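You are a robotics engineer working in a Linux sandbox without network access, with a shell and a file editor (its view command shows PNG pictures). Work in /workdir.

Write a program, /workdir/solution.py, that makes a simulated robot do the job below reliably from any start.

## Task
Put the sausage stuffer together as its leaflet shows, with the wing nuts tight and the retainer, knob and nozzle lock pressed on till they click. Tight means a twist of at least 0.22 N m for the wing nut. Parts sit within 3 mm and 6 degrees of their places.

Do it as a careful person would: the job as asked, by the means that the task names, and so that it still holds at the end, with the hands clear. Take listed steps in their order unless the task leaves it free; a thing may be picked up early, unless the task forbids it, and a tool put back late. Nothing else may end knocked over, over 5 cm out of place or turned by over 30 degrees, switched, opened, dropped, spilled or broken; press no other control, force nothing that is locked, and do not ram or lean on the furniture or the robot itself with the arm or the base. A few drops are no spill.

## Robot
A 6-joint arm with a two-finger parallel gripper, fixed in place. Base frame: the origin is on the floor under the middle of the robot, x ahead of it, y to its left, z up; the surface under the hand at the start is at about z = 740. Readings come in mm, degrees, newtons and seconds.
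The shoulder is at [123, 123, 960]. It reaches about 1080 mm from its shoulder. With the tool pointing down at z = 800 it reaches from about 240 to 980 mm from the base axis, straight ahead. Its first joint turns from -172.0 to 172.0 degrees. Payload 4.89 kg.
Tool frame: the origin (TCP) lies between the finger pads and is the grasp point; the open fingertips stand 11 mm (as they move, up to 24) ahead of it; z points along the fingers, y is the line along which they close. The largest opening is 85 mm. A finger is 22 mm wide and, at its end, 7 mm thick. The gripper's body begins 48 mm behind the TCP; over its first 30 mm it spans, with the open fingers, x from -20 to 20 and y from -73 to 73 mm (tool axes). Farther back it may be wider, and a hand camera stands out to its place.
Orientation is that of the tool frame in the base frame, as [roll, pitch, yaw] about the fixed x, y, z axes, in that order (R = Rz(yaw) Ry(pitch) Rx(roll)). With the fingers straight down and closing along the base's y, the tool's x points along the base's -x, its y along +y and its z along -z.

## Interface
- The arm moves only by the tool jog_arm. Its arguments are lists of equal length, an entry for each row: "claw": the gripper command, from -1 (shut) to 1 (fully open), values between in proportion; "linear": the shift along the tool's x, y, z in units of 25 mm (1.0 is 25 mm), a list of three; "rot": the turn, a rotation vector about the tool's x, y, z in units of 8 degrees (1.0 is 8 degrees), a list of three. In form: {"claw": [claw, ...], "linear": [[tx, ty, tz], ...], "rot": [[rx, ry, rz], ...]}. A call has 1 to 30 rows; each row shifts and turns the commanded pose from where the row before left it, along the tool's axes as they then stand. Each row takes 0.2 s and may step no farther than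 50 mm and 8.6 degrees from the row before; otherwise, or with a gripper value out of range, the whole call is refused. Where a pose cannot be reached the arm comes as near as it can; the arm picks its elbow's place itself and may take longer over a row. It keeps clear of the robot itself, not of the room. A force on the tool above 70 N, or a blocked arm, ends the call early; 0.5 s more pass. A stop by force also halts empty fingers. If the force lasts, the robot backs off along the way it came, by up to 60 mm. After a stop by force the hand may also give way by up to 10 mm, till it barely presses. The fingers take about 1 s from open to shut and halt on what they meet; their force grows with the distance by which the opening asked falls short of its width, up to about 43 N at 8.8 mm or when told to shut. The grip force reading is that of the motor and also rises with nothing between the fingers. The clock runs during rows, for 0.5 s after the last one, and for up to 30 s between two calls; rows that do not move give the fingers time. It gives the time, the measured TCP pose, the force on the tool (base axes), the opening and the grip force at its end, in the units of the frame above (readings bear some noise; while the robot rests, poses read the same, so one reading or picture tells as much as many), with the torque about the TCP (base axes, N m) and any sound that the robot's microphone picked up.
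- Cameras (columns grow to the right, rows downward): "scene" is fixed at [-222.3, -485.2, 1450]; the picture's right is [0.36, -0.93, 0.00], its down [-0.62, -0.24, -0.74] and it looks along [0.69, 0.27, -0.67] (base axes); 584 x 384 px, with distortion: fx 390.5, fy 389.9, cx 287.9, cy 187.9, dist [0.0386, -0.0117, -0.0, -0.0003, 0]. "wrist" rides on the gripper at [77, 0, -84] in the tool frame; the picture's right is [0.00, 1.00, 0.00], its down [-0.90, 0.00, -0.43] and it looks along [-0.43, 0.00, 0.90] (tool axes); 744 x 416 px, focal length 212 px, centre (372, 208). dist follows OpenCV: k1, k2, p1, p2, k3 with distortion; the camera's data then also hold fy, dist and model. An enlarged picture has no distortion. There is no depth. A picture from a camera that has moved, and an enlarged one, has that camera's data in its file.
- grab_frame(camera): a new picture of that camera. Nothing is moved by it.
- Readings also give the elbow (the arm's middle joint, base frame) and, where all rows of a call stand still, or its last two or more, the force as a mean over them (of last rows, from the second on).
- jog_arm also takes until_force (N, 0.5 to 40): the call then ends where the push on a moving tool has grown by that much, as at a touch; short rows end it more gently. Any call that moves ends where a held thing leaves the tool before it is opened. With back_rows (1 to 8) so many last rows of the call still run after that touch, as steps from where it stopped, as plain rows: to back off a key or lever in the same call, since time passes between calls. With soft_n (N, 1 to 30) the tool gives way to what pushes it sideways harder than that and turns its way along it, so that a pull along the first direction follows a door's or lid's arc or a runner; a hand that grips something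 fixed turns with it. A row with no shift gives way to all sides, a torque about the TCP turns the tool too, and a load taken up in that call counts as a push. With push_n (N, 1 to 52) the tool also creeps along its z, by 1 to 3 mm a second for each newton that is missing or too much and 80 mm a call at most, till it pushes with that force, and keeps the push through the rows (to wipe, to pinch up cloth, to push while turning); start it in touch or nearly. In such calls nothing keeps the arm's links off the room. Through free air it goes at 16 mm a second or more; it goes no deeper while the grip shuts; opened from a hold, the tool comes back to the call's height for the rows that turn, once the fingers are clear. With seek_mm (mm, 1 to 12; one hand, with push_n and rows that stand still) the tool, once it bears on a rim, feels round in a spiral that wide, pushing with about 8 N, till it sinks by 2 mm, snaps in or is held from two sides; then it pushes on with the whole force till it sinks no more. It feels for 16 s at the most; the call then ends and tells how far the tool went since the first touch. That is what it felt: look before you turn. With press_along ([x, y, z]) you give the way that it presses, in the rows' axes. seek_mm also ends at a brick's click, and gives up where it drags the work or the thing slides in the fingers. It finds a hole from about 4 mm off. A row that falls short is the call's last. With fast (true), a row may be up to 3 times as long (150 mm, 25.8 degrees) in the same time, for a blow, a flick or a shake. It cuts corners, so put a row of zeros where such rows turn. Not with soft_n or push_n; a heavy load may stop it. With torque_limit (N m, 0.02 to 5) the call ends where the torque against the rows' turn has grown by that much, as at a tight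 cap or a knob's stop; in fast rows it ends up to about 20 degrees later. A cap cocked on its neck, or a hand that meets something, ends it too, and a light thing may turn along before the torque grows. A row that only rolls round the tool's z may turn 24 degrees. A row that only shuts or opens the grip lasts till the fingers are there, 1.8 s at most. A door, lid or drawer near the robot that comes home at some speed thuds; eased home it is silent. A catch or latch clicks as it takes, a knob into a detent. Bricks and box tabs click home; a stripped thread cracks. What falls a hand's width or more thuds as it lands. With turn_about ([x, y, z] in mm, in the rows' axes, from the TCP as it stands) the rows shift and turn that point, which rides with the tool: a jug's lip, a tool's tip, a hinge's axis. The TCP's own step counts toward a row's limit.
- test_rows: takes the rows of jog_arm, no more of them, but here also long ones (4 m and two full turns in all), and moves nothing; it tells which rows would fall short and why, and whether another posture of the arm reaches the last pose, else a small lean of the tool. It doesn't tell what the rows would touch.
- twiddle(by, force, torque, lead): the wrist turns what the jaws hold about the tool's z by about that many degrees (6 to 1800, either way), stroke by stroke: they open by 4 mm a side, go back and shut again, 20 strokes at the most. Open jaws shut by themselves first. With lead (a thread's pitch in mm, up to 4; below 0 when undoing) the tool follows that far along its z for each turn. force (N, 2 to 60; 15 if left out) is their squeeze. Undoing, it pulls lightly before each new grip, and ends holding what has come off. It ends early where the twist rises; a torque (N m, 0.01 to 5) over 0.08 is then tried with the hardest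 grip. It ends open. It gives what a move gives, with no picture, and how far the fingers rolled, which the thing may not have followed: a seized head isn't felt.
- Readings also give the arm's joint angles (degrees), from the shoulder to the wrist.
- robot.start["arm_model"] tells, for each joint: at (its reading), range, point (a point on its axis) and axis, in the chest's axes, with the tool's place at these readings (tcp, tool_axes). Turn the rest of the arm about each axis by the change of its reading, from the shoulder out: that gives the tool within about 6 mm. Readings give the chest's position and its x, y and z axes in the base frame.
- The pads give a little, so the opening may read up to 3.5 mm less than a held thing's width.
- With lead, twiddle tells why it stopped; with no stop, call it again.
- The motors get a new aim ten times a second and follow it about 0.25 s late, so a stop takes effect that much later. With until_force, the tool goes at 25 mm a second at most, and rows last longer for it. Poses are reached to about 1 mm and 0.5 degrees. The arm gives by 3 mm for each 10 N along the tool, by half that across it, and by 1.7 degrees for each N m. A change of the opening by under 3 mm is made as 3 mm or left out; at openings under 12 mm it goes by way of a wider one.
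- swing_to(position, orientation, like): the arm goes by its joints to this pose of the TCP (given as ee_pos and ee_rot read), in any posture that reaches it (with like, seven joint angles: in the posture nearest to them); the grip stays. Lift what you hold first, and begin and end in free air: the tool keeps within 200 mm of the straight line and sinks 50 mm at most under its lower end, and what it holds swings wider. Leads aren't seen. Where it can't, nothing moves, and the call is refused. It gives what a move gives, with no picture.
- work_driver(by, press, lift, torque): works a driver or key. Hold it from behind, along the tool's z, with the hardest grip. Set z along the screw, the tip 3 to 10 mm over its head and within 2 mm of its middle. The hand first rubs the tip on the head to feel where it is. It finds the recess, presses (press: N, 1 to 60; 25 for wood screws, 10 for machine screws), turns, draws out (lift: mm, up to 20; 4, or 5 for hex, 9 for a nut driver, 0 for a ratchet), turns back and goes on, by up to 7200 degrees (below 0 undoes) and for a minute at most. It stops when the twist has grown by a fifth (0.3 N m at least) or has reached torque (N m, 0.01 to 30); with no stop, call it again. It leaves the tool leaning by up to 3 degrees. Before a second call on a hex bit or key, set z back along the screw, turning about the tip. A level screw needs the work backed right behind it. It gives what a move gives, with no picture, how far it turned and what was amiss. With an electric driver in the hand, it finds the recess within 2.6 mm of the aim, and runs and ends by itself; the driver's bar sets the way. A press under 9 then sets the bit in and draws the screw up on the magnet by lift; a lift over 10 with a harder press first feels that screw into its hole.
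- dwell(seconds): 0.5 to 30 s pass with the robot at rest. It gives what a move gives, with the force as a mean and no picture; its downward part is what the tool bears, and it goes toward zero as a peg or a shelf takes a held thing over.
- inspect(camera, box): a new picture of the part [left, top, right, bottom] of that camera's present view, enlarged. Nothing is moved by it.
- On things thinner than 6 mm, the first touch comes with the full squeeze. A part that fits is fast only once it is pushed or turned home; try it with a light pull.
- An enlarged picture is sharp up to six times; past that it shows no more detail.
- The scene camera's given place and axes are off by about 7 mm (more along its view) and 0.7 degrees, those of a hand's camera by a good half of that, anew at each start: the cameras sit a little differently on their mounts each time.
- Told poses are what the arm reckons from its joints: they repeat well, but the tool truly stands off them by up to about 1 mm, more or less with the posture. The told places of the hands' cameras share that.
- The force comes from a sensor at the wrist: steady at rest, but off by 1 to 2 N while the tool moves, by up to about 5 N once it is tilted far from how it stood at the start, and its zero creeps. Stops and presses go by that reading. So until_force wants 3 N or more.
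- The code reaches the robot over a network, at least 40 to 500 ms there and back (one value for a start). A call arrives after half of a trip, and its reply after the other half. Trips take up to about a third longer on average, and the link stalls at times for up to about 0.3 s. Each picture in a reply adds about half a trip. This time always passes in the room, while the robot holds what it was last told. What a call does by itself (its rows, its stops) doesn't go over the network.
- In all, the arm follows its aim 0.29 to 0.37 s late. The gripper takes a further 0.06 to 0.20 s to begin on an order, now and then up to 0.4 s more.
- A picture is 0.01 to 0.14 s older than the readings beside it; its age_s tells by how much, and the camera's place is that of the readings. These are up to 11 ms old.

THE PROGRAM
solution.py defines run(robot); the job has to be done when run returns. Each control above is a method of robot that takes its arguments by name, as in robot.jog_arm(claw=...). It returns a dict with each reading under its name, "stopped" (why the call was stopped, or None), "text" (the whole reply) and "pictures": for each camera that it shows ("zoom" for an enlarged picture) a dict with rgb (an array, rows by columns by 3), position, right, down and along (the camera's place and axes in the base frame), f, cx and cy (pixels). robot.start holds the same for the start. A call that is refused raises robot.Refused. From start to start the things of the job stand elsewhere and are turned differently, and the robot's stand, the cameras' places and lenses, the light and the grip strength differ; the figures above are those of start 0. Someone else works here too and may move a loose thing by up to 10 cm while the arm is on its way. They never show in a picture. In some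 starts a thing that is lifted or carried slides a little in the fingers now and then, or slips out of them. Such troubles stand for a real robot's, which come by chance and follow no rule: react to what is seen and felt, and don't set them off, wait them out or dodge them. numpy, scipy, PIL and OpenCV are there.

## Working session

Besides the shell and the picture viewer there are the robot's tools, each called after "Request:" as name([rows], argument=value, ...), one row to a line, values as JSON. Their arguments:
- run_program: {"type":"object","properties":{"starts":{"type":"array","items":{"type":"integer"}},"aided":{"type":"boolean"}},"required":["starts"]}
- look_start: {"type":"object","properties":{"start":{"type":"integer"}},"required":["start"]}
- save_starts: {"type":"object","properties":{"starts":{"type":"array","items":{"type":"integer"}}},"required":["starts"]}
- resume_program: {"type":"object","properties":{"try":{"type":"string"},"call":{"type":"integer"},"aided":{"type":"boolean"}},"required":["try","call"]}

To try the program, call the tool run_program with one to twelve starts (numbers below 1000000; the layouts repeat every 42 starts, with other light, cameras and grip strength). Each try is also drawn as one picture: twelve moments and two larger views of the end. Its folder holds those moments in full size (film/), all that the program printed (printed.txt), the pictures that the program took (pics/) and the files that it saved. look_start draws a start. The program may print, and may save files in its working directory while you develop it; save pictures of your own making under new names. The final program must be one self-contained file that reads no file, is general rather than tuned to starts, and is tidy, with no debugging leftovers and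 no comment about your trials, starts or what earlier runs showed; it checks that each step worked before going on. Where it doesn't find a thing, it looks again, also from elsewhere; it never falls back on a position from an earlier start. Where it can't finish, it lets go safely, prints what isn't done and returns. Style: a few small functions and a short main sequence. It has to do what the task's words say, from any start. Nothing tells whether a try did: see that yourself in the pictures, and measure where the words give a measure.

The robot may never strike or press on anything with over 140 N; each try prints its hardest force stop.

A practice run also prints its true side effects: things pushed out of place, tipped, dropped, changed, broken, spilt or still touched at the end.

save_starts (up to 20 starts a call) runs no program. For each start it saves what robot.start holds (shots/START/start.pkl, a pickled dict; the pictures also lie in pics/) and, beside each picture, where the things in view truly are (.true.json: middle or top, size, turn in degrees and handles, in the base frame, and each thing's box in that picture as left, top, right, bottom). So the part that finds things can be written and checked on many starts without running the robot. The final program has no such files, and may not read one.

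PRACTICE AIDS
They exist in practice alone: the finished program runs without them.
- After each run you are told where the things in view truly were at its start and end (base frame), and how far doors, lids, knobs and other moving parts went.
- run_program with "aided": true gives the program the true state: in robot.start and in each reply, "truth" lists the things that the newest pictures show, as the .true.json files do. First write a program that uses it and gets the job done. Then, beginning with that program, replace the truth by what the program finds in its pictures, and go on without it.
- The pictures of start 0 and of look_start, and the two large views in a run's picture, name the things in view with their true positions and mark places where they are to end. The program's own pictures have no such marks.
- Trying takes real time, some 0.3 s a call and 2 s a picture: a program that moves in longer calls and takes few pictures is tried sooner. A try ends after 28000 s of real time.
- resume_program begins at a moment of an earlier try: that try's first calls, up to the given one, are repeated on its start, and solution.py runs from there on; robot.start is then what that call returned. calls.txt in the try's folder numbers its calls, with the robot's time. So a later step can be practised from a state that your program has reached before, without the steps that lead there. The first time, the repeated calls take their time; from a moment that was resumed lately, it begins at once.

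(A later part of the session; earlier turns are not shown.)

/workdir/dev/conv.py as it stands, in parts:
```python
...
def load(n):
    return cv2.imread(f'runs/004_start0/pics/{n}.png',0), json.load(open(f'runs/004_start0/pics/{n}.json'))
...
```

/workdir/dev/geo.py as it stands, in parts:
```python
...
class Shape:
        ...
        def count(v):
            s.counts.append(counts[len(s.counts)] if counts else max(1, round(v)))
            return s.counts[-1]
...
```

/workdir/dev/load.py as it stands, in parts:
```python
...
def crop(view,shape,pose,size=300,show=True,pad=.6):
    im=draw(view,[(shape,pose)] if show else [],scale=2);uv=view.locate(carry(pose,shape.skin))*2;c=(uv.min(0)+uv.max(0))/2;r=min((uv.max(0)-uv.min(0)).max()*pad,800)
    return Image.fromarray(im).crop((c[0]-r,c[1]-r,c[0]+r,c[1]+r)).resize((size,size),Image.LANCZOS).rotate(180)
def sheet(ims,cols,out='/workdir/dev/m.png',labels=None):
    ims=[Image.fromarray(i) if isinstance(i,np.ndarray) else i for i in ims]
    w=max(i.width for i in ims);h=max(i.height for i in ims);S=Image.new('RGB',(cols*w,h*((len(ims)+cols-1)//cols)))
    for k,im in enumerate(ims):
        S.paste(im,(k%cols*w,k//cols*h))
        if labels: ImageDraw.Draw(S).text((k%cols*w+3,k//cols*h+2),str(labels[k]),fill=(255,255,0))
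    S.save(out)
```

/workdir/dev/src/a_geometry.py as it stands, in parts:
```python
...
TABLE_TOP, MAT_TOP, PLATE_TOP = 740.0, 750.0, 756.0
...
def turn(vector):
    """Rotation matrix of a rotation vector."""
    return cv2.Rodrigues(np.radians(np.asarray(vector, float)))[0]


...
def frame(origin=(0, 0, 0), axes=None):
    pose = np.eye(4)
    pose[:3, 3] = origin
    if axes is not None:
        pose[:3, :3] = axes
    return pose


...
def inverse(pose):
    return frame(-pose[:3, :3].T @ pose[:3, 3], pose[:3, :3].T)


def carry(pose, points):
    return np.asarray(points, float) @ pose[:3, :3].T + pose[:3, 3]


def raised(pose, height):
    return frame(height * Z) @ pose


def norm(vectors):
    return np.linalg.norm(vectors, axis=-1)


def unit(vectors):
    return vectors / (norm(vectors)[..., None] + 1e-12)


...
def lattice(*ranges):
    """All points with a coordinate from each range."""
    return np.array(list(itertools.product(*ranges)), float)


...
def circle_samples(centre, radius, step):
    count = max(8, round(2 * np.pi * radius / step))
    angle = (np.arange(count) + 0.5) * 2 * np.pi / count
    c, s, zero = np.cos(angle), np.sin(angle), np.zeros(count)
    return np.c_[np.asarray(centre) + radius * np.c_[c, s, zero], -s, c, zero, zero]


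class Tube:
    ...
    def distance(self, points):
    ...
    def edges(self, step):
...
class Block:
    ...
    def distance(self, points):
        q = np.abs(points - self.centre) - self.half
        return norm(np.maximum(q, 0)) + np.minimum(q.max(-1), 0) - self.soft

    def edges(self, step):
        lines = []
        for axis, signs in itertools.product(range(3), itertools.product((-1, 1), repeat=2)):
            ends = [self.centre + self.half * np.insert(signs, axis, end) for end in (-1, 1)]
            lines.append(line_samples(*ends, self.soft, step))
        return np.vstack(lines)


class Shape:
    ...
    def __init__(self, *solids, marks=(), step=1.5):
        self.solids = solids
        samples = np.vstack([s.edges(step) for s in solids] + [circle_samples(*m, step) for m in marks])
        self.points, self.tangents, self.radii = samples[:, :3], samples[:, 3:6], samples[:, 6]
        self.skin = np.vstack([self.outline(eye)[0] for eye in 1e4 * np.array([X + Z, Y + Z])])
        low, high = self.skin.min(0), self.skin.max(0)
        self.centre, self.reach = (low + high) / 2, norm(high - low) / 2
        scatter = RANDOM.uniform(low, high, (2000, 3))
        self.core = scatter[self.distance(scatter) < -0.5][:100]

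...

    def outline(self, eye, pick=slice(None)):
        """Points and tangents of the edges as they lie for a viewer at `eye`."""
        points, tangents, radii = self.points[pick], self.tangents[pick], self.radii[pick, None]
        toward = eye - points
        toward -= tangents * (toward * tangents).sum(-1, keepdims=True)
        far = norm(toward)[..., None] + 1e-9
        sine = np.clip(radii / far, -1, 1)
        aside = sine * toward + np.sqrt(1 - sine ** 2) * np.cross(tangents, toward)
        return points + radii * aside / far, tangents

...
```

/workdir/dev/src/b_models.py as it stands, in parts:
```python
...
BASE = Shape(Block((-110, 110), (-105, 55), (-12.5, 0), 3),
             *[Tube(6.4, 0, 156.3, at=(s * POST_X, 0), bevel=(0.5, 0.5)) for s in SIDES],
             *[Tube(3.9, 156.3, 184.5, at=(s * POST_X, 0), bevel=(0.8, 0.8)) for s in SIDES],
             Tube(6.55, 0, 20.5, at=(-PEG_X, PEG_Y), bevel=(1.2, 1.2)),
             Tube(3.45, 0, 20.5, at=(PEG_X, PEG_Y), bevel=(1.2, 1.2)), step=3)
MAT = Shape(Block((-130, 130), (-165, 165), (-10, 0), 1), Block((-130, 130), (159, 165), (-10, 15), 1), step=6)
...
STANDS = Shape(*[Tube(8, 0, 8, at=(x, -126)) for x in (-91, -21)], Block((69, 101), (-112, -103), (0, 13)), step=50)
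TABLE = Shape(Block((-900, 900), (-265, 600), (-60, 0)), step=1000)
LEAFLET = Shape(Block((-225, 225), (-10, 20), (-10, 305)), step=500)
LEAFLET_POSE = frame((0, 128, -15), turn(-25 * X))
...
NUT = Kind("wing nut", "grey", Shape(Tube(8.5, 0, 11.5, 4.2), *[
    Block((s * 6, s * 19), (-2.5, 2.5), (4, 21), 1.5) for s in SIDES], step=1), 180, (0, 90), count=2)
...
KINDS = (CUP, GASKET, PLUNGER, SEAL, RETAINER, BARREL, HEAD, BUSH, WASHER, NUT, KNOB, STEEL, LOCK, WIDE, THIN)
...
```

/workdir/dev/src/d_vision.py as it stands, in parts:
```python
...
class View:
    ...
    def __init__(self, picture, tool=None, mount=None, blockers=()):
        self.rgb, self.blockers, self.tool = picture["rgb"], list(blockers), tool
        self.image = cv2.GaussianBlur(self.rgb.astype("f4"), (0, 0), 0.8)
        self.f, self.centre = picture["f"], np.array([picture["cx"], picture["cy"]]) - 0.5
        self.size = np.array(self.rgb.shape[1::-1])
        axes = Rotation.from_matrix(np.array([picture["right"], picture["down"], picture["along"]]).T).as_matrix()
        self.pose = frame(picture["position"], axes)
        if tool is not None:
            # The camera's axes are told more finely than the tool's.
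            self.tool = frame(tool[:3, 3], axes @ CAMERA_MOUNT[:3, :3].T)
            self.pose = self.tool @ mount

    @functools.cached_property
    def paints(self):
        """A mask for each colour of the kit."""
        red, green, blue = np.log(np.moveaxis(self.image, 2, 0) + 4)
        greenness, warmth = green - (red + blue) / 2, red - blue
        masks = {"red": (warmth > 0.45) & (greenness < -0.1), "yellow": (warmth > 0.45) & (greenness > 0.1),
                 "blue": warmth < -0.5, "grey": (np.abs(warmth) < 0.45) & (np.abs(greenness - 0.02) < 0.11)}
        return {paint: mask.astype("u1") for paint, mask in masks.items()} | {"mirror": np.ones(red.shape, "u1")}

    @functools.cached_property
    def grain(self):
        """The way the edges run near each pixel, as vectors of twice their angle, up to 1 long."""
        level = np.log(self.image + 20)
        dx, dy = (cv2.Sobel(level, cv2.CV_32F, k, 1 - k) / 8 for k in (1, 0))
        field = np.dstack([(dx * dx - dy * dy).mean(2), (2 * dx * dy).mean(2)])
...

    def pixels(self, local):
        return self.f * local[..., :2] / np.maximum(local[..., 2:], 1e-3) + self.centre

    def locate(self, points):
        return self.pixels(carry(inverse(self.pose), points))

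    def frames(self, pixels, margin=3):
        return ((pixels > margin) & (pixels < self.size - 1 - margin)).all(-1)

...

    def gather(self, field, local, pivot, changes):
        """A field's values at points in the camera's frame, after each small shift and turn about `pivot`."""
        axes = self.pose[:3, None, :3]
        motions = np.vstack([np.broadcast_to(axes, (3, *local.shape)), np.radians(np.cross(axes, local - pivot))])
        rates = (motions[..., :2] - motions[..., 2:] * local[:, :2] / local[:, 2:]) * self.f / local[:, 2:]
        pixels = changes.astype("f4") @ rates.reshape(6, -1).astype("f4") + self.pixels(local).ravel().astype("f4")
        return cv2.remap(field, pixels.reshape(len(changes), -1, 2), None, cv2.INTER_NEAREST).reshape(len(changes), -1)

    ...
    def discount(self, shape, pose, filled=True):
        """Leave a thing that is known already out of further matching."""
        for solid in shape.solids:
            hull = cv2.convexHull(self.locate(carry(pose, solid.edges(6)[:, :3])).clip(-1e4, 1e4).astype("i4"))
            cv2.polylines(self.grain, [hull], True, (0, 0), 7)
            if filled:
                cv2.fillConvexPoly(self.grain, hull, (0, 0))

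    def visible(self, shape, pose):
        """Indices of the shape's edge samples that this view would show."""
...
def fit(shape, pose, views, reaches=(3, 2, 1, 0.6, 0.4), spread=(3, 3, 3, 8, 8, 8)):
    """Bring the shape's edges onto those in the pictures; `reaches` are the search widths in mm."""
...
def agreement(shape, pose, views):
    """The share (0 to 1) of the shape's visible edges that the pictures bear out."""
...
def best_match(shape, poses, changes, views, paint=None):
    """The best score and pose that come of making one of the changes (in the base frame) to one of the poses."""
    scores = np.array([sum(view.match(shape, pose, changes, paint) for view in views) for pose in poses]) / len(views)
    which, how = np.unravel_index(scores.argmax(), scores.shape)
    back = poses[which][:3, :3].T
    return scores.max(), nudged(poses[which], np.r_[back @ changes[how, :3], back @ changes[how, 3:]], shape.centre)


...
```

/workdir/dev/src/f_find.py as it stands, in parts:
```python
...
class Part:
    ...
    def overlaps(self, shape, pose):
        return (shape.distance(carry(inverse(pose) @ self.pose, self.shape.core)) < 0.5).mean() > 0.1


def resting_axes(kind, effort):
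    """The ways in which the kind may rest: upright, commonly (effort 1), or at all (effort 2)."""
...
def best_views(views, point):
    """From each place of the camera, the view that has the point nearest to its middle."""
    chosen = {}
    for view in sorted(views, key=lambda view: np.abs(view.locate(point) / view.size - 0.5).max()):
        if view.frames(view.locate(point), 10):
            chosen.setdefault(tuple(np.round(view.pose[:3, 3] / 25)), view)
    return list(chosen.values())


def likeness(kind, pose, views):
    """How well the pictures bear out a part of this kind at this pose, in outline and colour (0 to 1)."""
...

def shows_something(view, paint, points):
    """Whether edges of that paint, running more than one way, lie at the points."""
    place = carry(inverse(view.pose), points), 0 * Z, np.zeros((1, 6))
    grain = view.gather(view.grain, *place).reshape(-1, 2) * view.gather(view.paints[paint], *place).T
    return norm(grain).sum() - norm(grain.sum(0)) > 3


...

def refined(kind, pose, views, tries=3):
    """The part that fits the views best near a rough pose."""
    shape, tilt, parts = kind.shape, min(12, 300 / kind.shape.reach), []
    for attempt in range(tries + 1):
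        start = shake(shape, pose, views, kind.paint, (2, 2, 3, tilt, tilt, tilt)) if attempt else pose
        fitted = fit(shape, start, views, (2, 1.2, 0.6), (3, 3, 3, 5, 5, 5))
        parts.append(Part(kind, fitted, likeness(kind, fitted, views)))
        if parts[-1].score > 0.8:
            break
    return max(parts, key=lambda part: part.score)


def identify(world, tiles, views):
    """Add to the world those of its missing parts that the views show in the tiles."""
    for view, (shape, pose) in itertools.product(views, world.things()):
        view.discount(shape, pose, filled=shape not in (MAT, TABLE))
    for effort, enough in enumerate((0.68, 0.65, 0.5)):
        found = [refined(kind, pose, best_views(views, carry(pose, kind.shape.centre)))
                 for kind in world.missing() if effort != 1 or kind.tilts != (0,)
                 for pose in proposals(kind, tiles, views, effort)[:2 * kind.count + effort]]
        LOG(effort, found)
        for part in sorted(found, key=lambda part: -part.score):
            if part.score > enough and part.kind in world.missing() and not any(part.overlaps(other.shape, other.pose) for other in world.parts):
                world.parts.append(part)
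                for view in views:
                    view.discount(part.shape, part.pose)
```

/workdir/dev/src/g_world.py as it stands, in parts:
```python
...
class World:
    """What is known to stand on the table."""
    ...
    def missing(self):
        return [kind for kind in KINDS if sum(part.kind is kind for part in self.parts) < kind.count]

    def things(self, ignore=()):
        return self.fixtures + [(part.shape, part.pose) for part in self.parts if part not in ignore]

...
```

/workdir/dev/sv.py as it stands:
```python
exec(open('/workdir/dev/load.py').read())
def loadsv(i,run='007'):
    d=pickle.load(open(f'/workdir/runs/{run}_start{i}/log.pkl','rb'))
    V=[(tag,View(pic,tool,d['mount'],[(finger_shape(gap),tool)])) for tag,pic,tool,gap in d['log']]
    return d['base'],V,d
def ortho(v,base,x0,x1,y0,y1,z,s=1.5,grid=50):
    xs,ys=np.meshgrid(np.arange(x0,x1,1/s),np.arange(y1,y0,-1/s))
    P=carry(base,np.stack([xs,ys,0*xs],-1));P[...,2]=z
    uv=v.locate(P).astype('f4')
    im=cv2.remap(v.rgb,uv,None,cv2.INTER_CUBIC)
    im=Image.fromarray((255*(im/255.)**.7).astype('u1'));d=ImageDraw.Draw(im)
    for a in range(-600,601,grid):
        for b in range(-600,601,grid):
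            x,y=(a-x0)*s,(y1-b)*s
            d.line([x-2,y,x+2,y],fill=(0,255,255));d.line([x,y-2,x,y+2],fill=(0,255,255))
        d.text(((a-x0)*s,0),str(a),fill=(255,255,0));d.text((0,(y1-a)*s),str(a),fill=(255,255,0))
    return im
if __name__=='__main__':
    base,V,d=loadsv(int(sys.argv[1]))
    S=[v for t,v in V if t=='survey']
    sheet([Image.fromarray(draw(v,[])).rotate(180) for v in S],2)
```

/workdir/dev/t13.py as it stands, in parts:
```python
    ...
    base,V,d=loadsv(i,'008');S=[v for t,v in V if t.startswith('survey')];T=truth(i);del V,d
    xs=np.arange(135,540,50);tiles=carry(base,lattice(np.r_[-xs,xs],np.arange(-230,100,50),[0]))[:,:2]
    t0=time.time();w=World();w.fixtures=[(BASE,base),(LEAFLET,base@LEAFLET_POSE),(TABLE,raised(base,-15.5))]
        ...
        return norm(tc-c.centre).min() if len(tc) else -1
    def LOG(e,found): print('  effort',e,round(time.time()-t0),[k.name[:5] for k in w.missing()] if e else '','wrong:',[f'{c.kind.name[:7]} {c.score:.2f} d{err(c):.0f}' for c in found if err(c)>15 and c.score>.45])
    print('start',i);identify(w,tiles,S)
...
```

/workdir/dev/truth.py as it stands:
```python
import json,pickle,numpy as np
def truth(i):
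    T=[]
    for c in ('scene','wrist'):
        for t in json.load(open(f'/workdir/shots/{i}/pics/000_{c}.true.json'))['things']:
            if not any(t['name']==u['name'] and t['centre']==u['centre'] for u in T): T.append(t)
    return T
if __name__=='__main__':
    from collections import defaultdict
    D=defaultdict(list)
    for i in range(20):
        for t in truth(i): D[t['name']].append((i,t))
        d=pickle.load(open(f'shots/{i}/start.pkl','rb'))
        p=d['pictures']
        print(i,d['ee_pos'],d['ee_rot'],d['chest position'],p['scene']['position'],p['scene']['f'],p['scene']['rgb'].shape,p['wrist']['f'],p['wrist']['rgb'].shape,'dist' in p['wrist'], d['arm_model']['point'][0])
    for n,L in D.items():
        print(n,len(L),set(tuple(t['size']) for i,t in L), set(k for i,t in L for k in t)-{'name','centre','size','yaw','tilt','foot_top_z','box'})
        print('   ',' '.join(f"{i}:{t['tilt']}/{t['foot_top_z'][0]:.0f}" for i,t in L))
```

View /workdir/dev/m.png

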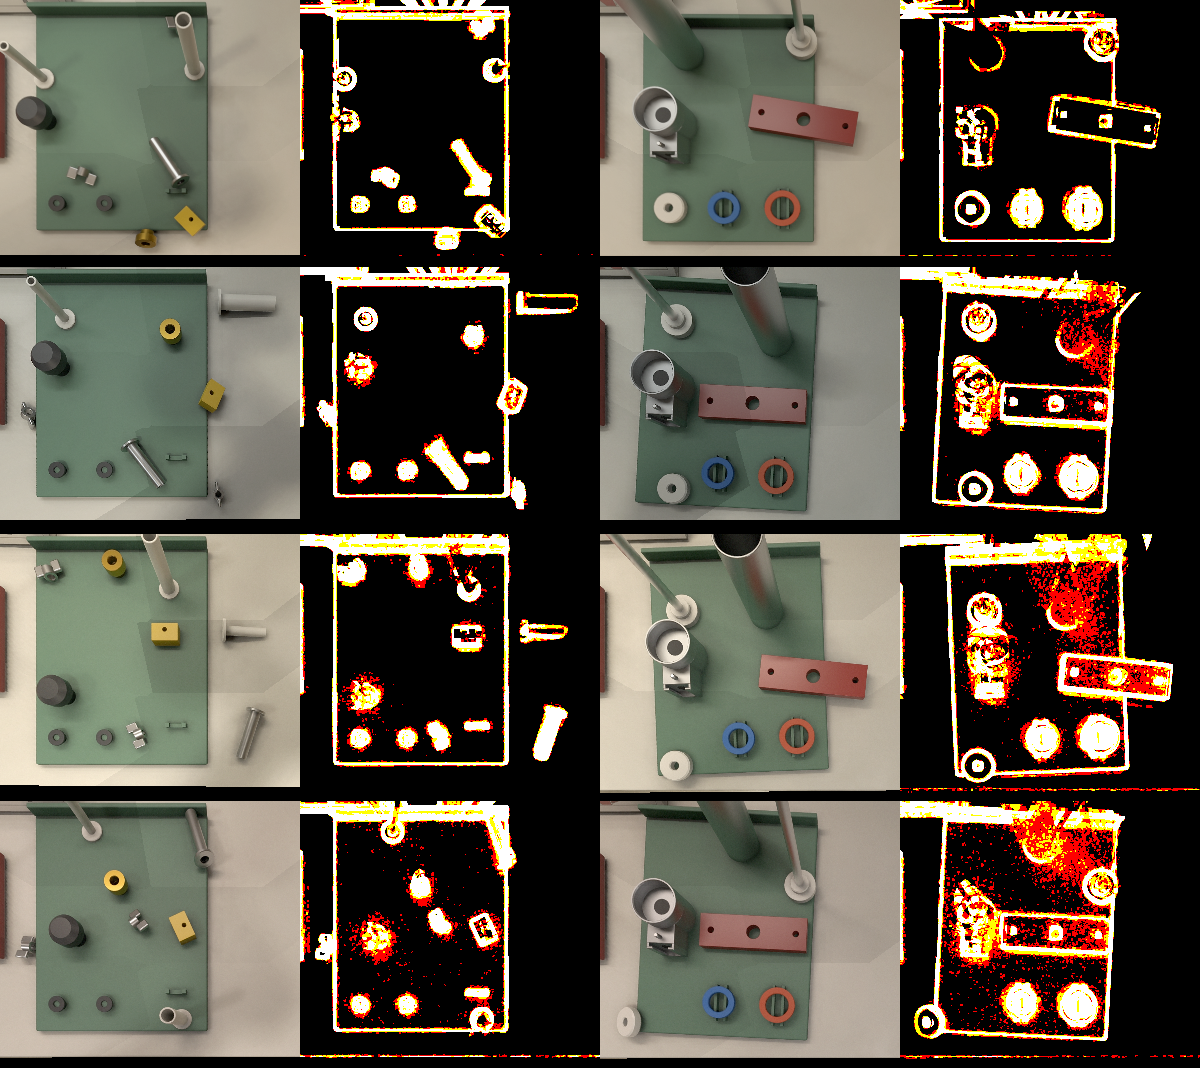

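```bash
cd /workdir/dev; python - <<'EOF'
import re
p='src/d_vision.py';s=open(p).read()
s=s.replace('''    def pixels(self, local):''','''    @functools.cached_property
    def busy(self):
        """A mask of the pixels near sharp edges; shadows are too soft to count."""
        level = np.log(self.image + 20)
        return cv2.dilate((norm(level - cv2.GaussianBlur(level, (0, 0), 2)) > 0.065).astype("u1"), np.ones((7, 7), "u1"))

    def pixels(self, local):''')
s=s.replace('''    def gather(self, field''','''    def values(self, mask, points):
        """The mask's values at those of the points that lie in the picture, and 0 at the others."""
        return cv2.remap(mask, self.locate(points)[None].clip(-9, 9e3).astype("f4"), None, cv2.INTER_NEAREST)[0]

    def gather(self, field''')
s=s.replace('''            hull = cv2.convexHull(self.locate(carry(pose, solid.edges(6)[:, :3])).clip(-1e4, 1e4).astype("i4"))
            cv2.polylines(self.grain, [hull], True, (0, 0), 7)
            if filled:
                cv2.fillConvexPoly(self.grain, hull, (0, 0))
''','''            hull = cv2.convexHull(self.locate(carry(pose, solid.edges(6)[:, :3])).clip(-1e4, 1e4).astype("i4"))
            for field, width in ((self.grain, 7), (self.busy, 21)):
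                cv2.polylines(field, [hull], True, (0, 0), width)
                if filled:
                    cv2.fillConvexPoly(field, hull, (0, 0))
''')
open(p,'w').write(s)
p='src/f_find.py';s=open(p).read()
a=s.index('def shows_something');b=s.index('def refined')
s=s[:a]+'''def spots(views, area, paint):
    """Places in the area, well apart, where most of the camera's places show sharp edges by that paint."""
    seen, busy = {}, {}
    for view in views:
        mask = view.busy & cv2.dilate(view.paints[paint], np.ones((7, 7), "u1"))
        seen[view.station] = seen.get(view.station, 0) | view.frames(view.locate(area))
        busy[view.station] = busy.get(view.station, 0) | view.values(mask, area)
    live, found = area[sum(busy.values()) > np.maximum(0.6 * sum(seen.values()), 1)], []
    while len(live):
        near = np.abs(live[:, None] - live).max(2) < 19
        most = near.sum(1).argmax()
        if near[most].sum() < 6:
            break
        found.append(live[most])
        live = live[~near[most]]
    return found


def proposals(kind, places, views, effort):
    """Rough poses of the kind, the best first and at most one near each place."""
    shape, found = kind.shape, []
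    changes = lattice(*[np.linspace(-24, 24, 21)] * 2, (-5, 0, 5, 10), [0], [0], [0])
    poses = [frame(axes=axes) @ frame(-shape.centre) for axes in resting_axes(kind, effort)]
    poses = [raised(pose, TABLE_TOP + 5 - carry(pose, shape.skin)[:, 2].min()) for pose in poses]
    for place in places:
        near = best_views(views, place + carry(poses[0], shape.centre) * Z - place * Z)
        if len(near) > 1:
            found.append(best_match(shape, [frame(place * [1, 1, 0]) @ pose for pose in poses], changes, near, kind.paint))
    return [pose for score, pose in sorted(found, key=lambda entry: -entry[0]) if score > 0.2]


'''+s[b:]
s=s.replace("chosen.setdefault(tuple(np.round(view.pose[:3, 3] / 25)), view)","chosen.setdefault(view.station, view)")
a=s.index('def identify')
s=s[:a]+'''def identify(world, area, views):
    """Add to the world those of its missing parts that the views show in the area."""
    for view in views:
        for shape, pose in world.things() + view.blockers:
            view.discount(shape, pose, filled=shape not in (MAT, TABLE))
    for effort, enough in enumerate((0.68, 0.62, 0.5)):
        kinds = [kind for kind in world.missing() if effort != 1 or kind.tilts != (0,)]
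        places = {paint: spots(views, area, paint) for paint in {kind.paint for kind in kinds}}
        found = [refined(kind, pose, best_views(views, carry(pose, kind.shape.centre)))
                 for kind in kinds for pose in proposals(kind, places[kind.paint], views, effort)[:2 * kind.count + effort]]
        LOG(effort, found, places)
        for part in sorted(found, key=lambda part: -part.score):
            if part.score > enough and part.kind in world.missing() and not any(part.overlaps(other.shape, other.pose) for other in world.parts):
                world.parts.append(part)
                for view in views:
                    view.discount(part.shape, part.pose)
'''
open(p,'w').write(s)
p='src/d_vision.py';s=open(p).read()
s=s.replace('''        self.pose = frame(picture["position"], axes)
''','''        self.pose, self.station = frame(picture["position"], axes), tuple(np.round(picture["position"]))
''')
open(p,'w').write(s)
p='src/b_models.py';s=open(p).read()
s=s.replace('(-265, 600)','(-255, 600)')
open(p,'w').write(s)
p='sv.py';s=open(p).read()
open(p,'w').write(s)
p='t13.py';s=open(p).read()
s=s.replace("xs=np.arange(135,540,50);tiles=carry(base,lattice(np.r_[-xs,xs],np.arange(-230,100,50),[0]))[:,:2]","xs=np.arange(112,560,4);tiles=carry(base,lattice(np.r_[-xs,xs],np.arange(-248,105,4),[-3]))")
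s=s.replace("def LOG(e,found): print('  effort',e,","def LOG(e,found,pl): print('  effort',e,{k:len(v) for k,v in pl.items()},")
open(p,'w').write(s)
EOF
OMP_NUM_THREADS=1 timeout 400 python -m cProfile -o /tmp/prof t13.py 0; python -c "
import pstats;pstats.Stats('/tmp/prof').sort_stats('cumtime').print_stats(28)" | tail -34
```

```text
start 0
  effort 0 {'blue': 3, 'grey': 32, 'red': 13, 'yellow': 3, 'mirror': 67} 34  wrong: ['outlet  0.51 d26', 'wing nu 0.45 d199', 'steel n 0.47 d279']
  effort 1 {'grey': 5} 39 ['wing ', 'steel'] wrong: []
  effort 2 {'grey': 1} 44 ['wing '] wrong: []
   cross:0.97 nozzl:0.91 wide :0.89 palm :0.88 thin :0.88 washe:0.85/t7 plung:0.83 washe:0.82/t7 pisto:0.80 barre:0.80 retai:0.80 gaske:0.76 guide:0.75 outle:0.72 steel:0.80/t96 wing :0.64/t92 wing :0.55/t93 MISSING []
   Ordered by: cumulative time
   List reduced from 2491 to 28 due to restriction <28>

   ncalls  tottime  percall  cumtime  percall filename:lineno(function)
    411/1    0.004    0.000   45.386   45.386 {built-in method builtins.exec}
        1    0.001    0.001   45.386   45.386 t13.py:1(<module>)
        1    0.003    0.003   42.834   42.834 /workdir/dev/src/f_find.py:88(identify)
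    10718    0.080    0.000   26.301    0.002 {built-in method builtins.sum}
      943    0.026    0.000   25.767    0.027 /workdir/dev/src/d_vision.py:191(best_match)
    32218    0.039    0.000   25.636    0.001 /workdir/dev/src/d_vision.py:193(<genexpr>)
    26064    1.296    0.000   25.597    0.001 /workdir/dev/src/d_vision.py:73(match)
       18    0.026    0.001   24.007    1.334 /workdir/dev/src/f_find.py:63(proposals)
    51960    5.092    0.000   16.296    0.000 /workdir/dev/src/d_vision.py:65(gather)
       43    0.002    0.000   10.791    0.251 /workdir/dev/src/f_find.py:76(refined)
   611996    8.232    0.000    8.232    0.000 {method 'reduce' of 'numpy.ufunc' objects}
    64506    7.770    0.000    7.770    0.000 {remap}
      135    0.022    0.000    7.363    0.055 /workdir/dev/src/d_vision.py:163(fit)
     5505    1.323    0.000    6.888    0.001 /workdir/dev/src/a_geometry.py:178(hides)
     2324    0.083    0.000    6.421    0.003 /workdir/dev/src/d_vision.py:93(visible)
    64957    0.138    0.000    5.331    0.000 /workdir/dev/src/a_geometry.py:165(distance)
        7    1.105    0.158    4.953    0.708 /workdir/dev/src/f_find.py:45(spots)
   150427    0.051    0.000    4.537    0.000 {method 'max' of 'numpy.ndarray' objects}
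    30146    0.459    0.000    3.988    0.000 /workdir/dev/src/d_vision.py:105(project)
   127785    1.196    0.000    3.477    0.000 /workdir/dev/src/a_geometry.py:140(distance)
   298109    0.225    0.000    3.216    0.000 /workdir/dev/src/a_geometry.py:57(norm)
     1104    0.015    0.000    2.999    0.003 /workdir/dev/src/d_vision.py:84(discount)
    33479    0.972    0.000    2.919    0.000 /workdir/dev/src/a_geometry.py:168(outline)
     3516    0.045    0.000    2.409    0.001 /workdir/dev/src/d_vision.py:135(edge_equations)
```

```bash
cd /workdir/dev; export OMP_NUM_THREADS=1; (timeout 560 python t13.py 1 2 3 4 5 > /tmp/a.txt 2>&1 &) ; timeout 560 python t13.py 6 7 8 9 > /tmp/b.txt 2>&1; sleep 45; cat /tmp/a.txt /tmp/b.txt
```

```text
start 1
  effort 0 {'yellow': 2, 'red': 12, 'blue': 3, 'mirror': 58, 'grey': 34} 33  wrong: ['outlet  0.53 d24', 'washer 0.47 d625', 'washer 0.47 d625', 'steel n 0.49 d226', 'thin no 0.48 d641']
  effort 1 {'grey': 4} 37 ['wing ', 'steel'] wrong: []
  effort 2 {'grey': 2} 46 ['wing '] wrong: []
   palm :0.94 washe:0.91 nozzl:0.90/t24 washe:0.89 thin :0.86 guide:0.85 cross:0.85 wide :0.83 plung:0.83 barre:0.79 pisto:0.79 retai:0.75 outle:0.72 gaske:0.72 steel:0.81/t96 wing :0.56/d2/t93 wing :0.56/t89 MISSING []
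start 2
  effort 0 {'yellow': 3, 'red': 12, 'blue': 3, 'mirror': 46, 'grey': 26} 25  wrong: []
  effort 1 {'yellow': 1, 'grey': 11} 35 ['outle', 'guide', 'wing ', 'steel'] wrong: []
  effort 2 {'grey': 6} 159 ['outle', 'wing '] wrong: ['outlet  0.46 d25']
   cross:0.93 palm :0.90 wide :0.87 nozzl:0.87 washe:0.85 thin :0.85 plung:0.81 pisto:0.81 washe:0.81 barre:0.80 gaske:0.78 retai:0.74 steel:0.68/t95 guide:0.64/t58 outle:0.64 wing :0.60/t91 wing :0.59/t91 MISSING []
start 3
  effort 0 {'yellow': 2, 'red': 11, 'blue': 4, 'mirror': 56, 'grey': 34} 33  wrong: ['outlet  0.53 d25', 'washer 0.46 d482', 'steel n 0.47 d254', 'thin no 0.53 d435']
  effort 1 {'grey': 8} 44 ['wing ', 'steel', 'wide '] wrong: ['steel n 0.70 d285', 'steel n 0.59 d284', 'steel n 0.65 d285']
  effort 2 {'grey': 4} 70 ['wing ', 'steel'] wrong: ['wing nu 0.49 d137']
   palm :0.91 washe:0.91 nozzl:0.88/t25 cross:0.87 washe:0.87 thin :0.85 retai:0.83 pisto:0.83 plung:0.83 guide:0.77 barre:0.75 wing :0.74 gaske:0.73 outle:0.72 wide :0.80/d2/t94 steel:0.80/t95 wing :0.75/t136 MISSING []
start 4
  effort 0 {'yellow': 3, 'red': 9, 'blue': 4, 'mirror': 57, 'grey': 29} 32  wrong: ['outlet  0.51 d25', 'thin no 0.51 d435']
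  effort 1 {'grey': 12} 48 ['gaske', 'retai', 'wing ', 'steel', 'wide '] wrong: ['steel n 0.63 d260', 'steel n 0.63 d260']
  effort 2 {'red': 4} 57 ['gaske'] wrong: []
   nozzl:0.88 cross:0.84/d2 washe:0.84/t5 washe:0.84/t4 palm :0.83/d3 thin :0.83/d2 guide:0.81/d2 plung:0.79/d2 pisto:0.72 barre:0.71/d2 outle:0.70/d2 wide :0.79/d2/t93 steel:0.75/t98 wing :0.68/t89 wing :0.64/t95 retai:0.63/t21 gaske:0.65/d2/t180 MISSING []
start 5
  effort 0 {'yellow': 4, 'red': 13, 'blue': 3, 'mirror': 54, 'grey': 32} 35  wrong: ['thin no 0.56 d713', 'thin no 0.55 d713']
  effort 1 {'grey': 7} 45 ['wing ', 'steel', 'thin '] wrong: ['steel n 0.49 d154', 'thin no 0.58 d151']
  effort 2 {} 46 [] wrong: []
   washe:0.93 nozzl:0.91 palm :0.91 cross:0.87 wide :0.87 barre:0.85 guide:0.82 retai:0.82 washe:0.81/t7 pisto:0.80 plung:0.77 outle:0.75 gaske:0.74 steel:0.79/t95 thin :0.73/t98 wing :0.73/t93 wing :0.64/t92 MISSING []
start 6
  effort 0 {'yellow': 2, 'red': 13, 'blue': 4, 'mirror': 61, 'grey': 36} 34  wrong: ['steel n 0.47 d188', 'steel n 0.46 d188']
  effort 1 {'grey': 5} 40 ['wing ', 'steel'] wrong: ['wing nu 0.47 d134']
  effort 2 {'grey': 2} 47 ['wing '] wrong: []
   palm :0.91 cross:0.90 washe:0.89 nozzl:0.87 wide :0.87 thin :0.85 washe:0.81/t8 pisto:0.81 plung:0.80 barre:0.79 guide:0.77 retai:0.77 gaske:0.74 outle:0.70 steel:0.66/t85 wing :0.63/t92 wing :0.70/t90 MISSING []
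start 7
  effort 0 {'yellow': 4, 'red': 12, 'blue': 4, 'mirror': 49, 'grey': 32} 30  wrong: ['steel n 0.48 d137', 'steel n 0.46 d269']
  effort 1 {'grey': 7} 37 ['plung', 'wing ', 'steel'] wrong: []
  effort 2 {'grey': 4} 73 ['plung', 'wing '] wrong: []
   cross:0.94 nozzl:0.92 washe:0.90/t4 palm :0.90 thin :0.87 wide :0.85 retai:0.84/d2 washe:0.84/t7 barre:0.83 pisto:0.82 guide:0.81 outle:0.75 gaske:0.73 steel:0.82/t104 wing :0.75/t81 wing :0.57/t88 MISSING ['plunger']
start 8
  effort 0 {'yellow': 4, 'red': 13, 'blue': 3, 'mirror': 54, 'grey': 30} 27  wrong: ['steel n 0.48 d268', 'thin no 0.52 d664']
  effort 1 {'grey': 6} 35 ['retai', 'wing ', 'steel'] wrong: []
  effort 2 {} 35 [] wrong: []
   palm :0.93 washe:0.92 nozzl:0.90 washe:0.90 cross:0.85 thin :0.84/d2 plung:0.84 wide :0.83 guide:0.79/d2 barre:0.78 pisto:0.76 gaske:0.73 outle:0.68 steel:0.81/t95 wing :0.73/t89 retai:0.65/t23 wing :0.62/t91 MISSING []
start 9
  effort 0 {'yellow': 3, 'red': 12, 'blue': 3, 'mirror': 53, 'grey': 33} 27  wrong: []
  effort 1 {'grey': 11, 'yellow': 1} 36 ['outle', 'plung', 'guide', 'wing ', 'steel'] wrong: []
  effort 2 {'grey': 7} 247 ['outle', 'plung', 'wing '] wrong: ['outlet  0.51 d16']
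   palm :0.91 nozzl:0.91 washe:0.87 cross:0.85 wide :0.85 thin :0.84 washe:0.83 gaske:0.79/d2 pisto:0.78 barre:0.77/d2 retai:0.70/d2 steel:0.69/t90 guide:0.68/t177 wing :0.65/t89 plung:0.65/d2 outle:0.59/d2 MISSING ['wing nut']
```

```bash
cd /workdir/dev; cat > t17.py <<'EOF'
exec(open('/workdir/dev/sv.py').read().split("if __name__")[0])
from truth import truth
K={k.name:k for k in KINDS};ims=[];lab=[]
for a in sys.argv[1:]:
    i,name=a.split(':');i=int(i)
    base,V,d=loadsv(i,'008');S=[v for t,v in V if t.startswith('survey')]
    for u in truth(i):
        if u['name']==name:
            print(u,carry(inverse(base),u['centre']));k=K[name];P=frame(u['centre'])@frame(-k.shape.centre)
            vs=best_views(S,np.array(u['centre']))
            if u['tilt']==0: P=frame(u['centre'],turn(u['yaw']*Z))@frame(-k.shape.centre);P=fit(k.shape,P,vs);print(likeness(k,P,vs))
            ims+=[crop(v,k.shape,P,300,u['tilt']==0,.6 if u['tilt']==0 else 1.5) for v in (vs*4)[:4]]
sheet(ims,4)
EOF
OMP_NUM_THREADS=1 python t17.py 7:plunger "9:wing nut" "9:outlet cup"
```

```text
{'name': 'plunger', 'centre': [942.0, -176.0, 839.0], 'size': [46.0, 46.0, 178.0], 'yaw': -133.0, 'tilt': 0, 'foot_top_z': [750.0, 928.0], 'box': [149, 177, 181, 233]} [-242.4    51.21   83.47]
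0.7780555877186005
{'name': 'wing nut', 'centre': [392.0, -350.0, 758.0], 'size': [38.0, 17.0, 21.0], 'yaw': 32.0, 'tilt': 90, 'foot_top_z': [743.0, 773.0], 'box': [274, 242, 286, 252]} [ 171.56 -115.13    2.98]
{'name': 'wing nut', 'centre': [411.0, -536.0, 758.0], 'size': [38.0, 17.0, 21.0], 'yaw': 38.0, 'tilt': 90, 'foot_top_z': [744.0, 772.0], 'box': [342, 233, 356, 244]} [289.84  29.68   3.09]
{'name': 'outlet cup', 'centre': [934.0, -46.0, 774.0], 'size': [59.0, 88.0, 48.0], 'yaw': 154.0, 'tilt': 0, 'foot_top_z': [750.0, 798.0], 'box': [171, 105, 197, 126]} [-426.45   53.94   18.32]
0.5834164449036922
```

View /workdir/dev/m.png

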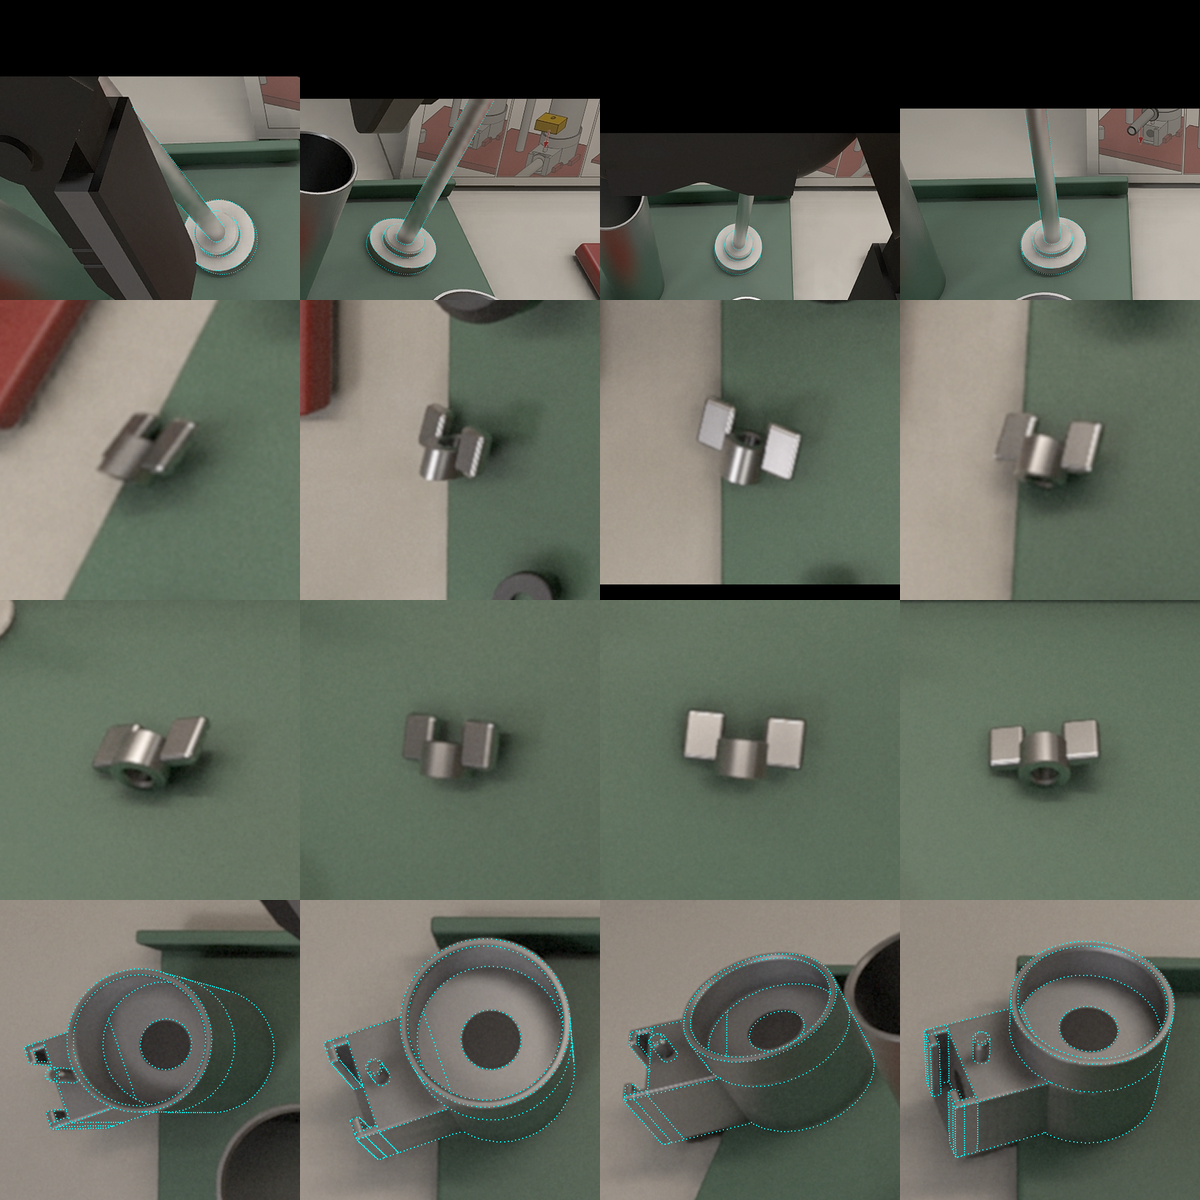

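```bash
cd /workdir/dev; python - <<'EOF'
p='src/a_geometry.py';s=open(p).read()
s=s.replace('''        samples = np.vstack([s.edges(step) for s in solids] + [circle_samples(*m, step) for m in marks])
''','''        samples = np.vstack([s.edges(step) for s in solids])
        samples = np.vstack([samples[~self.seams(samples)]] + [circle_samples(*m, step) for m in marks])
''')
s=s.replace('''    def outline(self, eye''','''    def seams(self, samples):
        """Which edge samples lie buried, or where one solid runs smoothly into the next."""
        across = unit(np.cross(samples[:, 3:6], (0.31, 0.53, 0.79)))
        probes = [np.cos(a) * across + np.sin(a) * np.cross(samples[:, 3:6], across) for a in np.arange(32) * np.pi / 16]
        inside = (self.distance(samples[:, :3] + 0.3 * np.array(probes)) < 0).mean(0)
        return (samples[:, 6] == 0) & ((np.abs(inside - 0.5) < 0.07) | (inside > 0.9))

    def outline(self, eye''')
open(p,'w').write(s)
p='src/d_vision.py';s=open(p).read()
s=s.replace('''            for field, width in ((self.grain, 7), (self.busy, 21)):
                cv2.polylines(field, [hull], True, (0, 0), width)
                if filled:
                    cv2.fillConvexPoly(field, hull, (0, 0))
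''','''            cv2.polylines(self.busy, [hull], True, 0, 19)
            if filled:
                cv2.fillConvexPoly(self.busy, hull, 0)
''')
s=s.replace("Leave a thing that is known already out of further matching.","Take the edges of a thing that is known already out of the busy mask.")
open(p,'w').write(s)
EOF
export OMP_NUM_THREADS=1; (timeout 560 python t13.py 0 1 2 3 4 > /tmp/a.txt 2>&1 &) ; timeout 560 python t13.py 5 6 7 8 9 > /tmp/b.txt 2>&1; sleep 20; cat /tmp/a.txt /tmp/b.txt
```

```text
start 0
  effort 0 {'blue': 3, 'mirror': 68, 'grey': 32, 'yellow': 3, 'red': 13} 36  wrong: ['steel n 0.47 d281']
  effort 1 {'grey': 5} 41 ['wing ', 'steel'] wrong: []
  effort 2 {'grey': 1} 46 ['wing '] wrong: []
   cross:0.97 nozzl:0.91 wide :0.89 palm :0.88 thin :0.88 washe:0.85/t7 plung:0.83 washe:0.82/t7 outle:0.81 pisto:0.80 barre:0.80 retai:0.80 guide:0.79 gaske:0.76 steel:0.81/t96 wing :0.64/t92 wing :0.55/t93 MISSING []
start 1
  effort 0 {'blue': 3, 'mirror': 58, 'grey': 35, 'yellow': 2, 'red': 12} 34  wrong: ['steel n 0.49 d226', 'steel n 0.46 d136', 'thin no 0.49 d640']
  effort 1 {'grey': 5} 40 ['wing ', 'steel'] wrong: []
  effort 2 {'grey': 3} 54 ['wing '] wrong: []
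   palm :0.94 washe:0.91 nozzl:0.90/t24 washe:0.89 guide:0.88 thin :0.86 cross:0.85 wide :0.83 plung:0.83 barre:0.79 pisto:0.79 outle:0.78 retai:0.75 gaske:0.72 steel:0.82/t95 wing :0.58/t91 wing :0.58/d2/t93 MISSING []
start 2
  effort 0 {'blue': 3, 'mirror': 46, 'grey': 26, 'yellow': 3, 'red': 12} 23  wrong: ['steel n 0.45 d148']
  effort 1 {'grey': 7, 'yellow': 1} 30 ['guide', 'wing ', 'steel'] wrong: []
  effort 2 {'grey': 2} 37 ['wing '] wrong: []
   cross:0.93 palm :0.90 wide :0.87 nozzl:0.87 thin :0.85 washe:0.85 washe:0.81 plung:0.81 pisto:0.81 barre:0.80 gaske:0.78 retai:0.75 outle:0.73 steel:0.69/t95 guide:0.63/t61 wing :0.60/t91 wing :0.59/t91 MISSING []
start 3
  effort 0 {'blue': 4, 'mirror': 56, 'grey': 34, 'yellow': 2, 'red': 11} 27  wrong: ['steel n 0.48 d254', 'thin no 0.55 d435']
  effort 1 {'grey': 8} 36 ['wing ', 'steel', 'wide '] wrong: ['wing nu 0.46 d277', 'steel n 0.70 d285', 'steel n 0.70 d285', 'steel n 0.69 d285']
  effort 2 {'grey': 4} 62 ['wing ', 'steel'] wrong: []
   washe:0.92 palm :0.91 nozzl:0.88/t25 cross:0.87 washe:0.87 thin :0.85 retai:0.84 pisto:0.83 plung:0.83 guide:0.78 outle:0.78 wing :0.75 barre:0.75 gaske:0.73 wide :0.84/d2/t94 steel:0.80/t96 wing :0.74/t136 MISSING []
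start 4
  effort 0 {'blue': 4, 'mirror': 58, 'grey': 29, 'yellow': 3, 'red': 9} 33  wrong: ['thin no 0.52 d435']
  effort 1 {'grey': 12} 52 ['gaske', 'retai', 'wing ', 'steel', 'wide '] wrong: ['steel n 0.55 d257', 'steel n 0.63 d260']
  effort 2 {'red': 4} 66 ['gaske'] wrong: []
   nozzl:0.88 cross:0.85/d2 washe:0.84/t5 washe:0.84/t4 palm :0.83/d3 thin :0.83/d2 guide:0.82/d2 plung:0.79/d2 outle:0.78 pisto:0.71 barre:0.71/d2 wide :0.80/d2/t93 steel:0.75/t98 wing :0.68/t89 wing :0.64/t92 retai:0.63/t21 gaske:0.65/d2 MISSING []
start 5
  effort 0 {'blue': 3, 'mirror': 55, 'yellow': 4, 'grey': 32, 'red': 13} 36  wrong: ['washer 0.48 d474', 'palm kn 0.50 d447', 'thin no 0.56 d713', 'thin no 0.56 d713']
  effort 1 {'grey': 7} 47 ['wing ', 'steel', 'thin '] wrong: ['steel n 0.49 d158', 'thin no 0.53 d150']
  effort 2 {'grey': 1} 51 ['wing '] wrong: []
   washe:0.93 nozzl:0.91 palm :0.91 wide :0.87 cross:0.86 barre:0.86 guide:0.85 retai:0.82 washe:0.81/t7 pisto:0.79 outle:0.79 plung:0.77 gaske:0.74 steel:0.79/t96 thin :0.75/t98 wing :0.73/t93 wing :0.62/t91 MISSING []
start 6
  effort 0 {'blue': 4, 'mirror': 63, 'yellow': 2, 'grey': 37, 'red': 13} 31  wrong: ['steel n 0.45 d189', 'steel n 0.48 d189']
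  effort 1 {'grey': 5} 36 ['wing ', 'steel'] wrong: []
  effort 2 {'grey': 2} 43 ['wing '] wrong: []
   palm :0.91 cross:0.90 washe:0.89 nozzl:0.87 wide :0.87 thin :0.85 washe:0.81/t8 pisto:0.81 guide:0.80 plung:0.80 barre:0.79 retai:0.77 outle:0.76 gaske:0.74 steel:0.67/t85 wing :0.64/t92 wing :0.70/t91 MISSING []
start 7
  effort 0 {'blue': 4, 'mirror': 49, 'yellow': 4, 'grey': 32, 'red': 12} 24  wrong: ['palm kn 0.45 d433', 'steel n 0.48 d137', 'steel n 0.46 d268', 'thin no 0.54 d456']
  effort 1 {'grey': 5} 29 ['wing ', 'steel'] wrong: []
  effort 2 {'grey': 2} 35 ['wing '] wrong: []
   cross:0.94 nozzl:0.92 washe:0.90/t4 palm :0.90 thin :0.88 wide :0.85 retai:0.84/d2 barre:0.84 washe:0.84/t7 pisto:0.82 guide:0.81 outle:0.81 plung:0.78 gaske:0.73 steel:0.83/t104 wing :0.75/t80 wing :0.57/t92 MISSING []
start 8
  effort 0 {'blue': 3, 'mirror': 55, 'yellow': 4, 'grey': 30, 'red': 13} 26  wrong: ['wing nu 0.45 d163', 'steel n 0.48 d268', 'thin no 0.53 d664']
  effort 1 {'grey': 6} 34 ['retai', 'wing ', 'steel'] wrong: []
  effort 2 {} 34 [] wrong: []
   palm :0.93 washe:0.92 nozzl:0.90 washe:0.90 cross:0.85 thin :0.84/d2 plung:0.84 wide :0.83 guide:0.82/d2 barre:0.78 pisto:0.76 gaske:0.73 outle:0.73 steel:0.82/t96 wing :0.73/t90 retai:0.65/t23 wing :0.63/t91 MISSING []
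start 9
  effort 0 {'blue': 3, 'mirror': 53, 'yellow': 3, 'grey': 33, 'red': 11} 32  wrong: ['outlet  0.48 d20', 'steel n 0.45 d287']
  effort 1 {'grey': 7, 'yellow': 1} 41 ['plung', 'guide', 'wing ', 'steel'] wrong: []
  effort 2 {'grey': 4} 85 ['plung', 'wing '] wrong: []
   palm :0.91 nozzl:0.91 washe:0.87 cross:0.85 wide :0.84 thin :0.84 washe:0.82 gaske:0.79/d2 pisto:0.78 barre:0.77/d2 retai:0.70/d2 outle:0.68/d2 guide:0.72/t179 steel:0.69/t90 plung:0.64/d2 wing :0.61/d2/t91 MISSING ['wing nut']
```

```bash
cd /workdir/dev; cat > t18.py <<'EOF'
exec(open('/workdir/dev/sv.py').read().split("if __name__")[0])
from truth import truth
i=9
base,V,d=loadsv(i,'008');S=[v for t,v in V if t.startswith('survey')][:24];W=pickle.load(open(f'world{i}.pkl','rb'))
K={k.name:k for k in KINDS}
w=World();w.fixtures=[(BASE,base),(LEAFLET,base@LEAFLET_POSE),(TABLE,raised(base,-15.5))]+[(MAT,P) for P in W['mats']]
w.parts=[Part(K[n],P) for n,P in W['parts']]
for view in S:
    for shape, pose in w.things() + view.blockers: view.discount(shape, pose, filled=shape not in (MAT, TABLE))
xs=np.arange(112,560,4);area=carry(base,lattice(xs,np.arange(-248,105,4),[-3]))
pl=spots(S,area,'grey');print(carry(inverse(base),pl))
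ims=[]
for e in (1,2):
  for P in proposals(NUT,pl,S,e)[:2]:
    vs=best_views(S,P[:3,3]);p=refined(NUT,P,vs);print(e,carry(inverse(base),p.centre),p.score,agreement(NUT.shape,p.pose,vs))
    ims+=[crop(v,NUT.shape,p.pose,300,True,1) for v in vs]
sheet(ims,4)
EOF
OMP_NUM_THREADS=1 python t18.py
```

```text
[[ 172. -112.   -3.]]
1 [ 168.64 -119.21   -7.2 ] 0.37106335244449334 0.3964732329609428
2 [ 170.27 -114.29    2.32] 0.565161238074833 0.565161238074833
```

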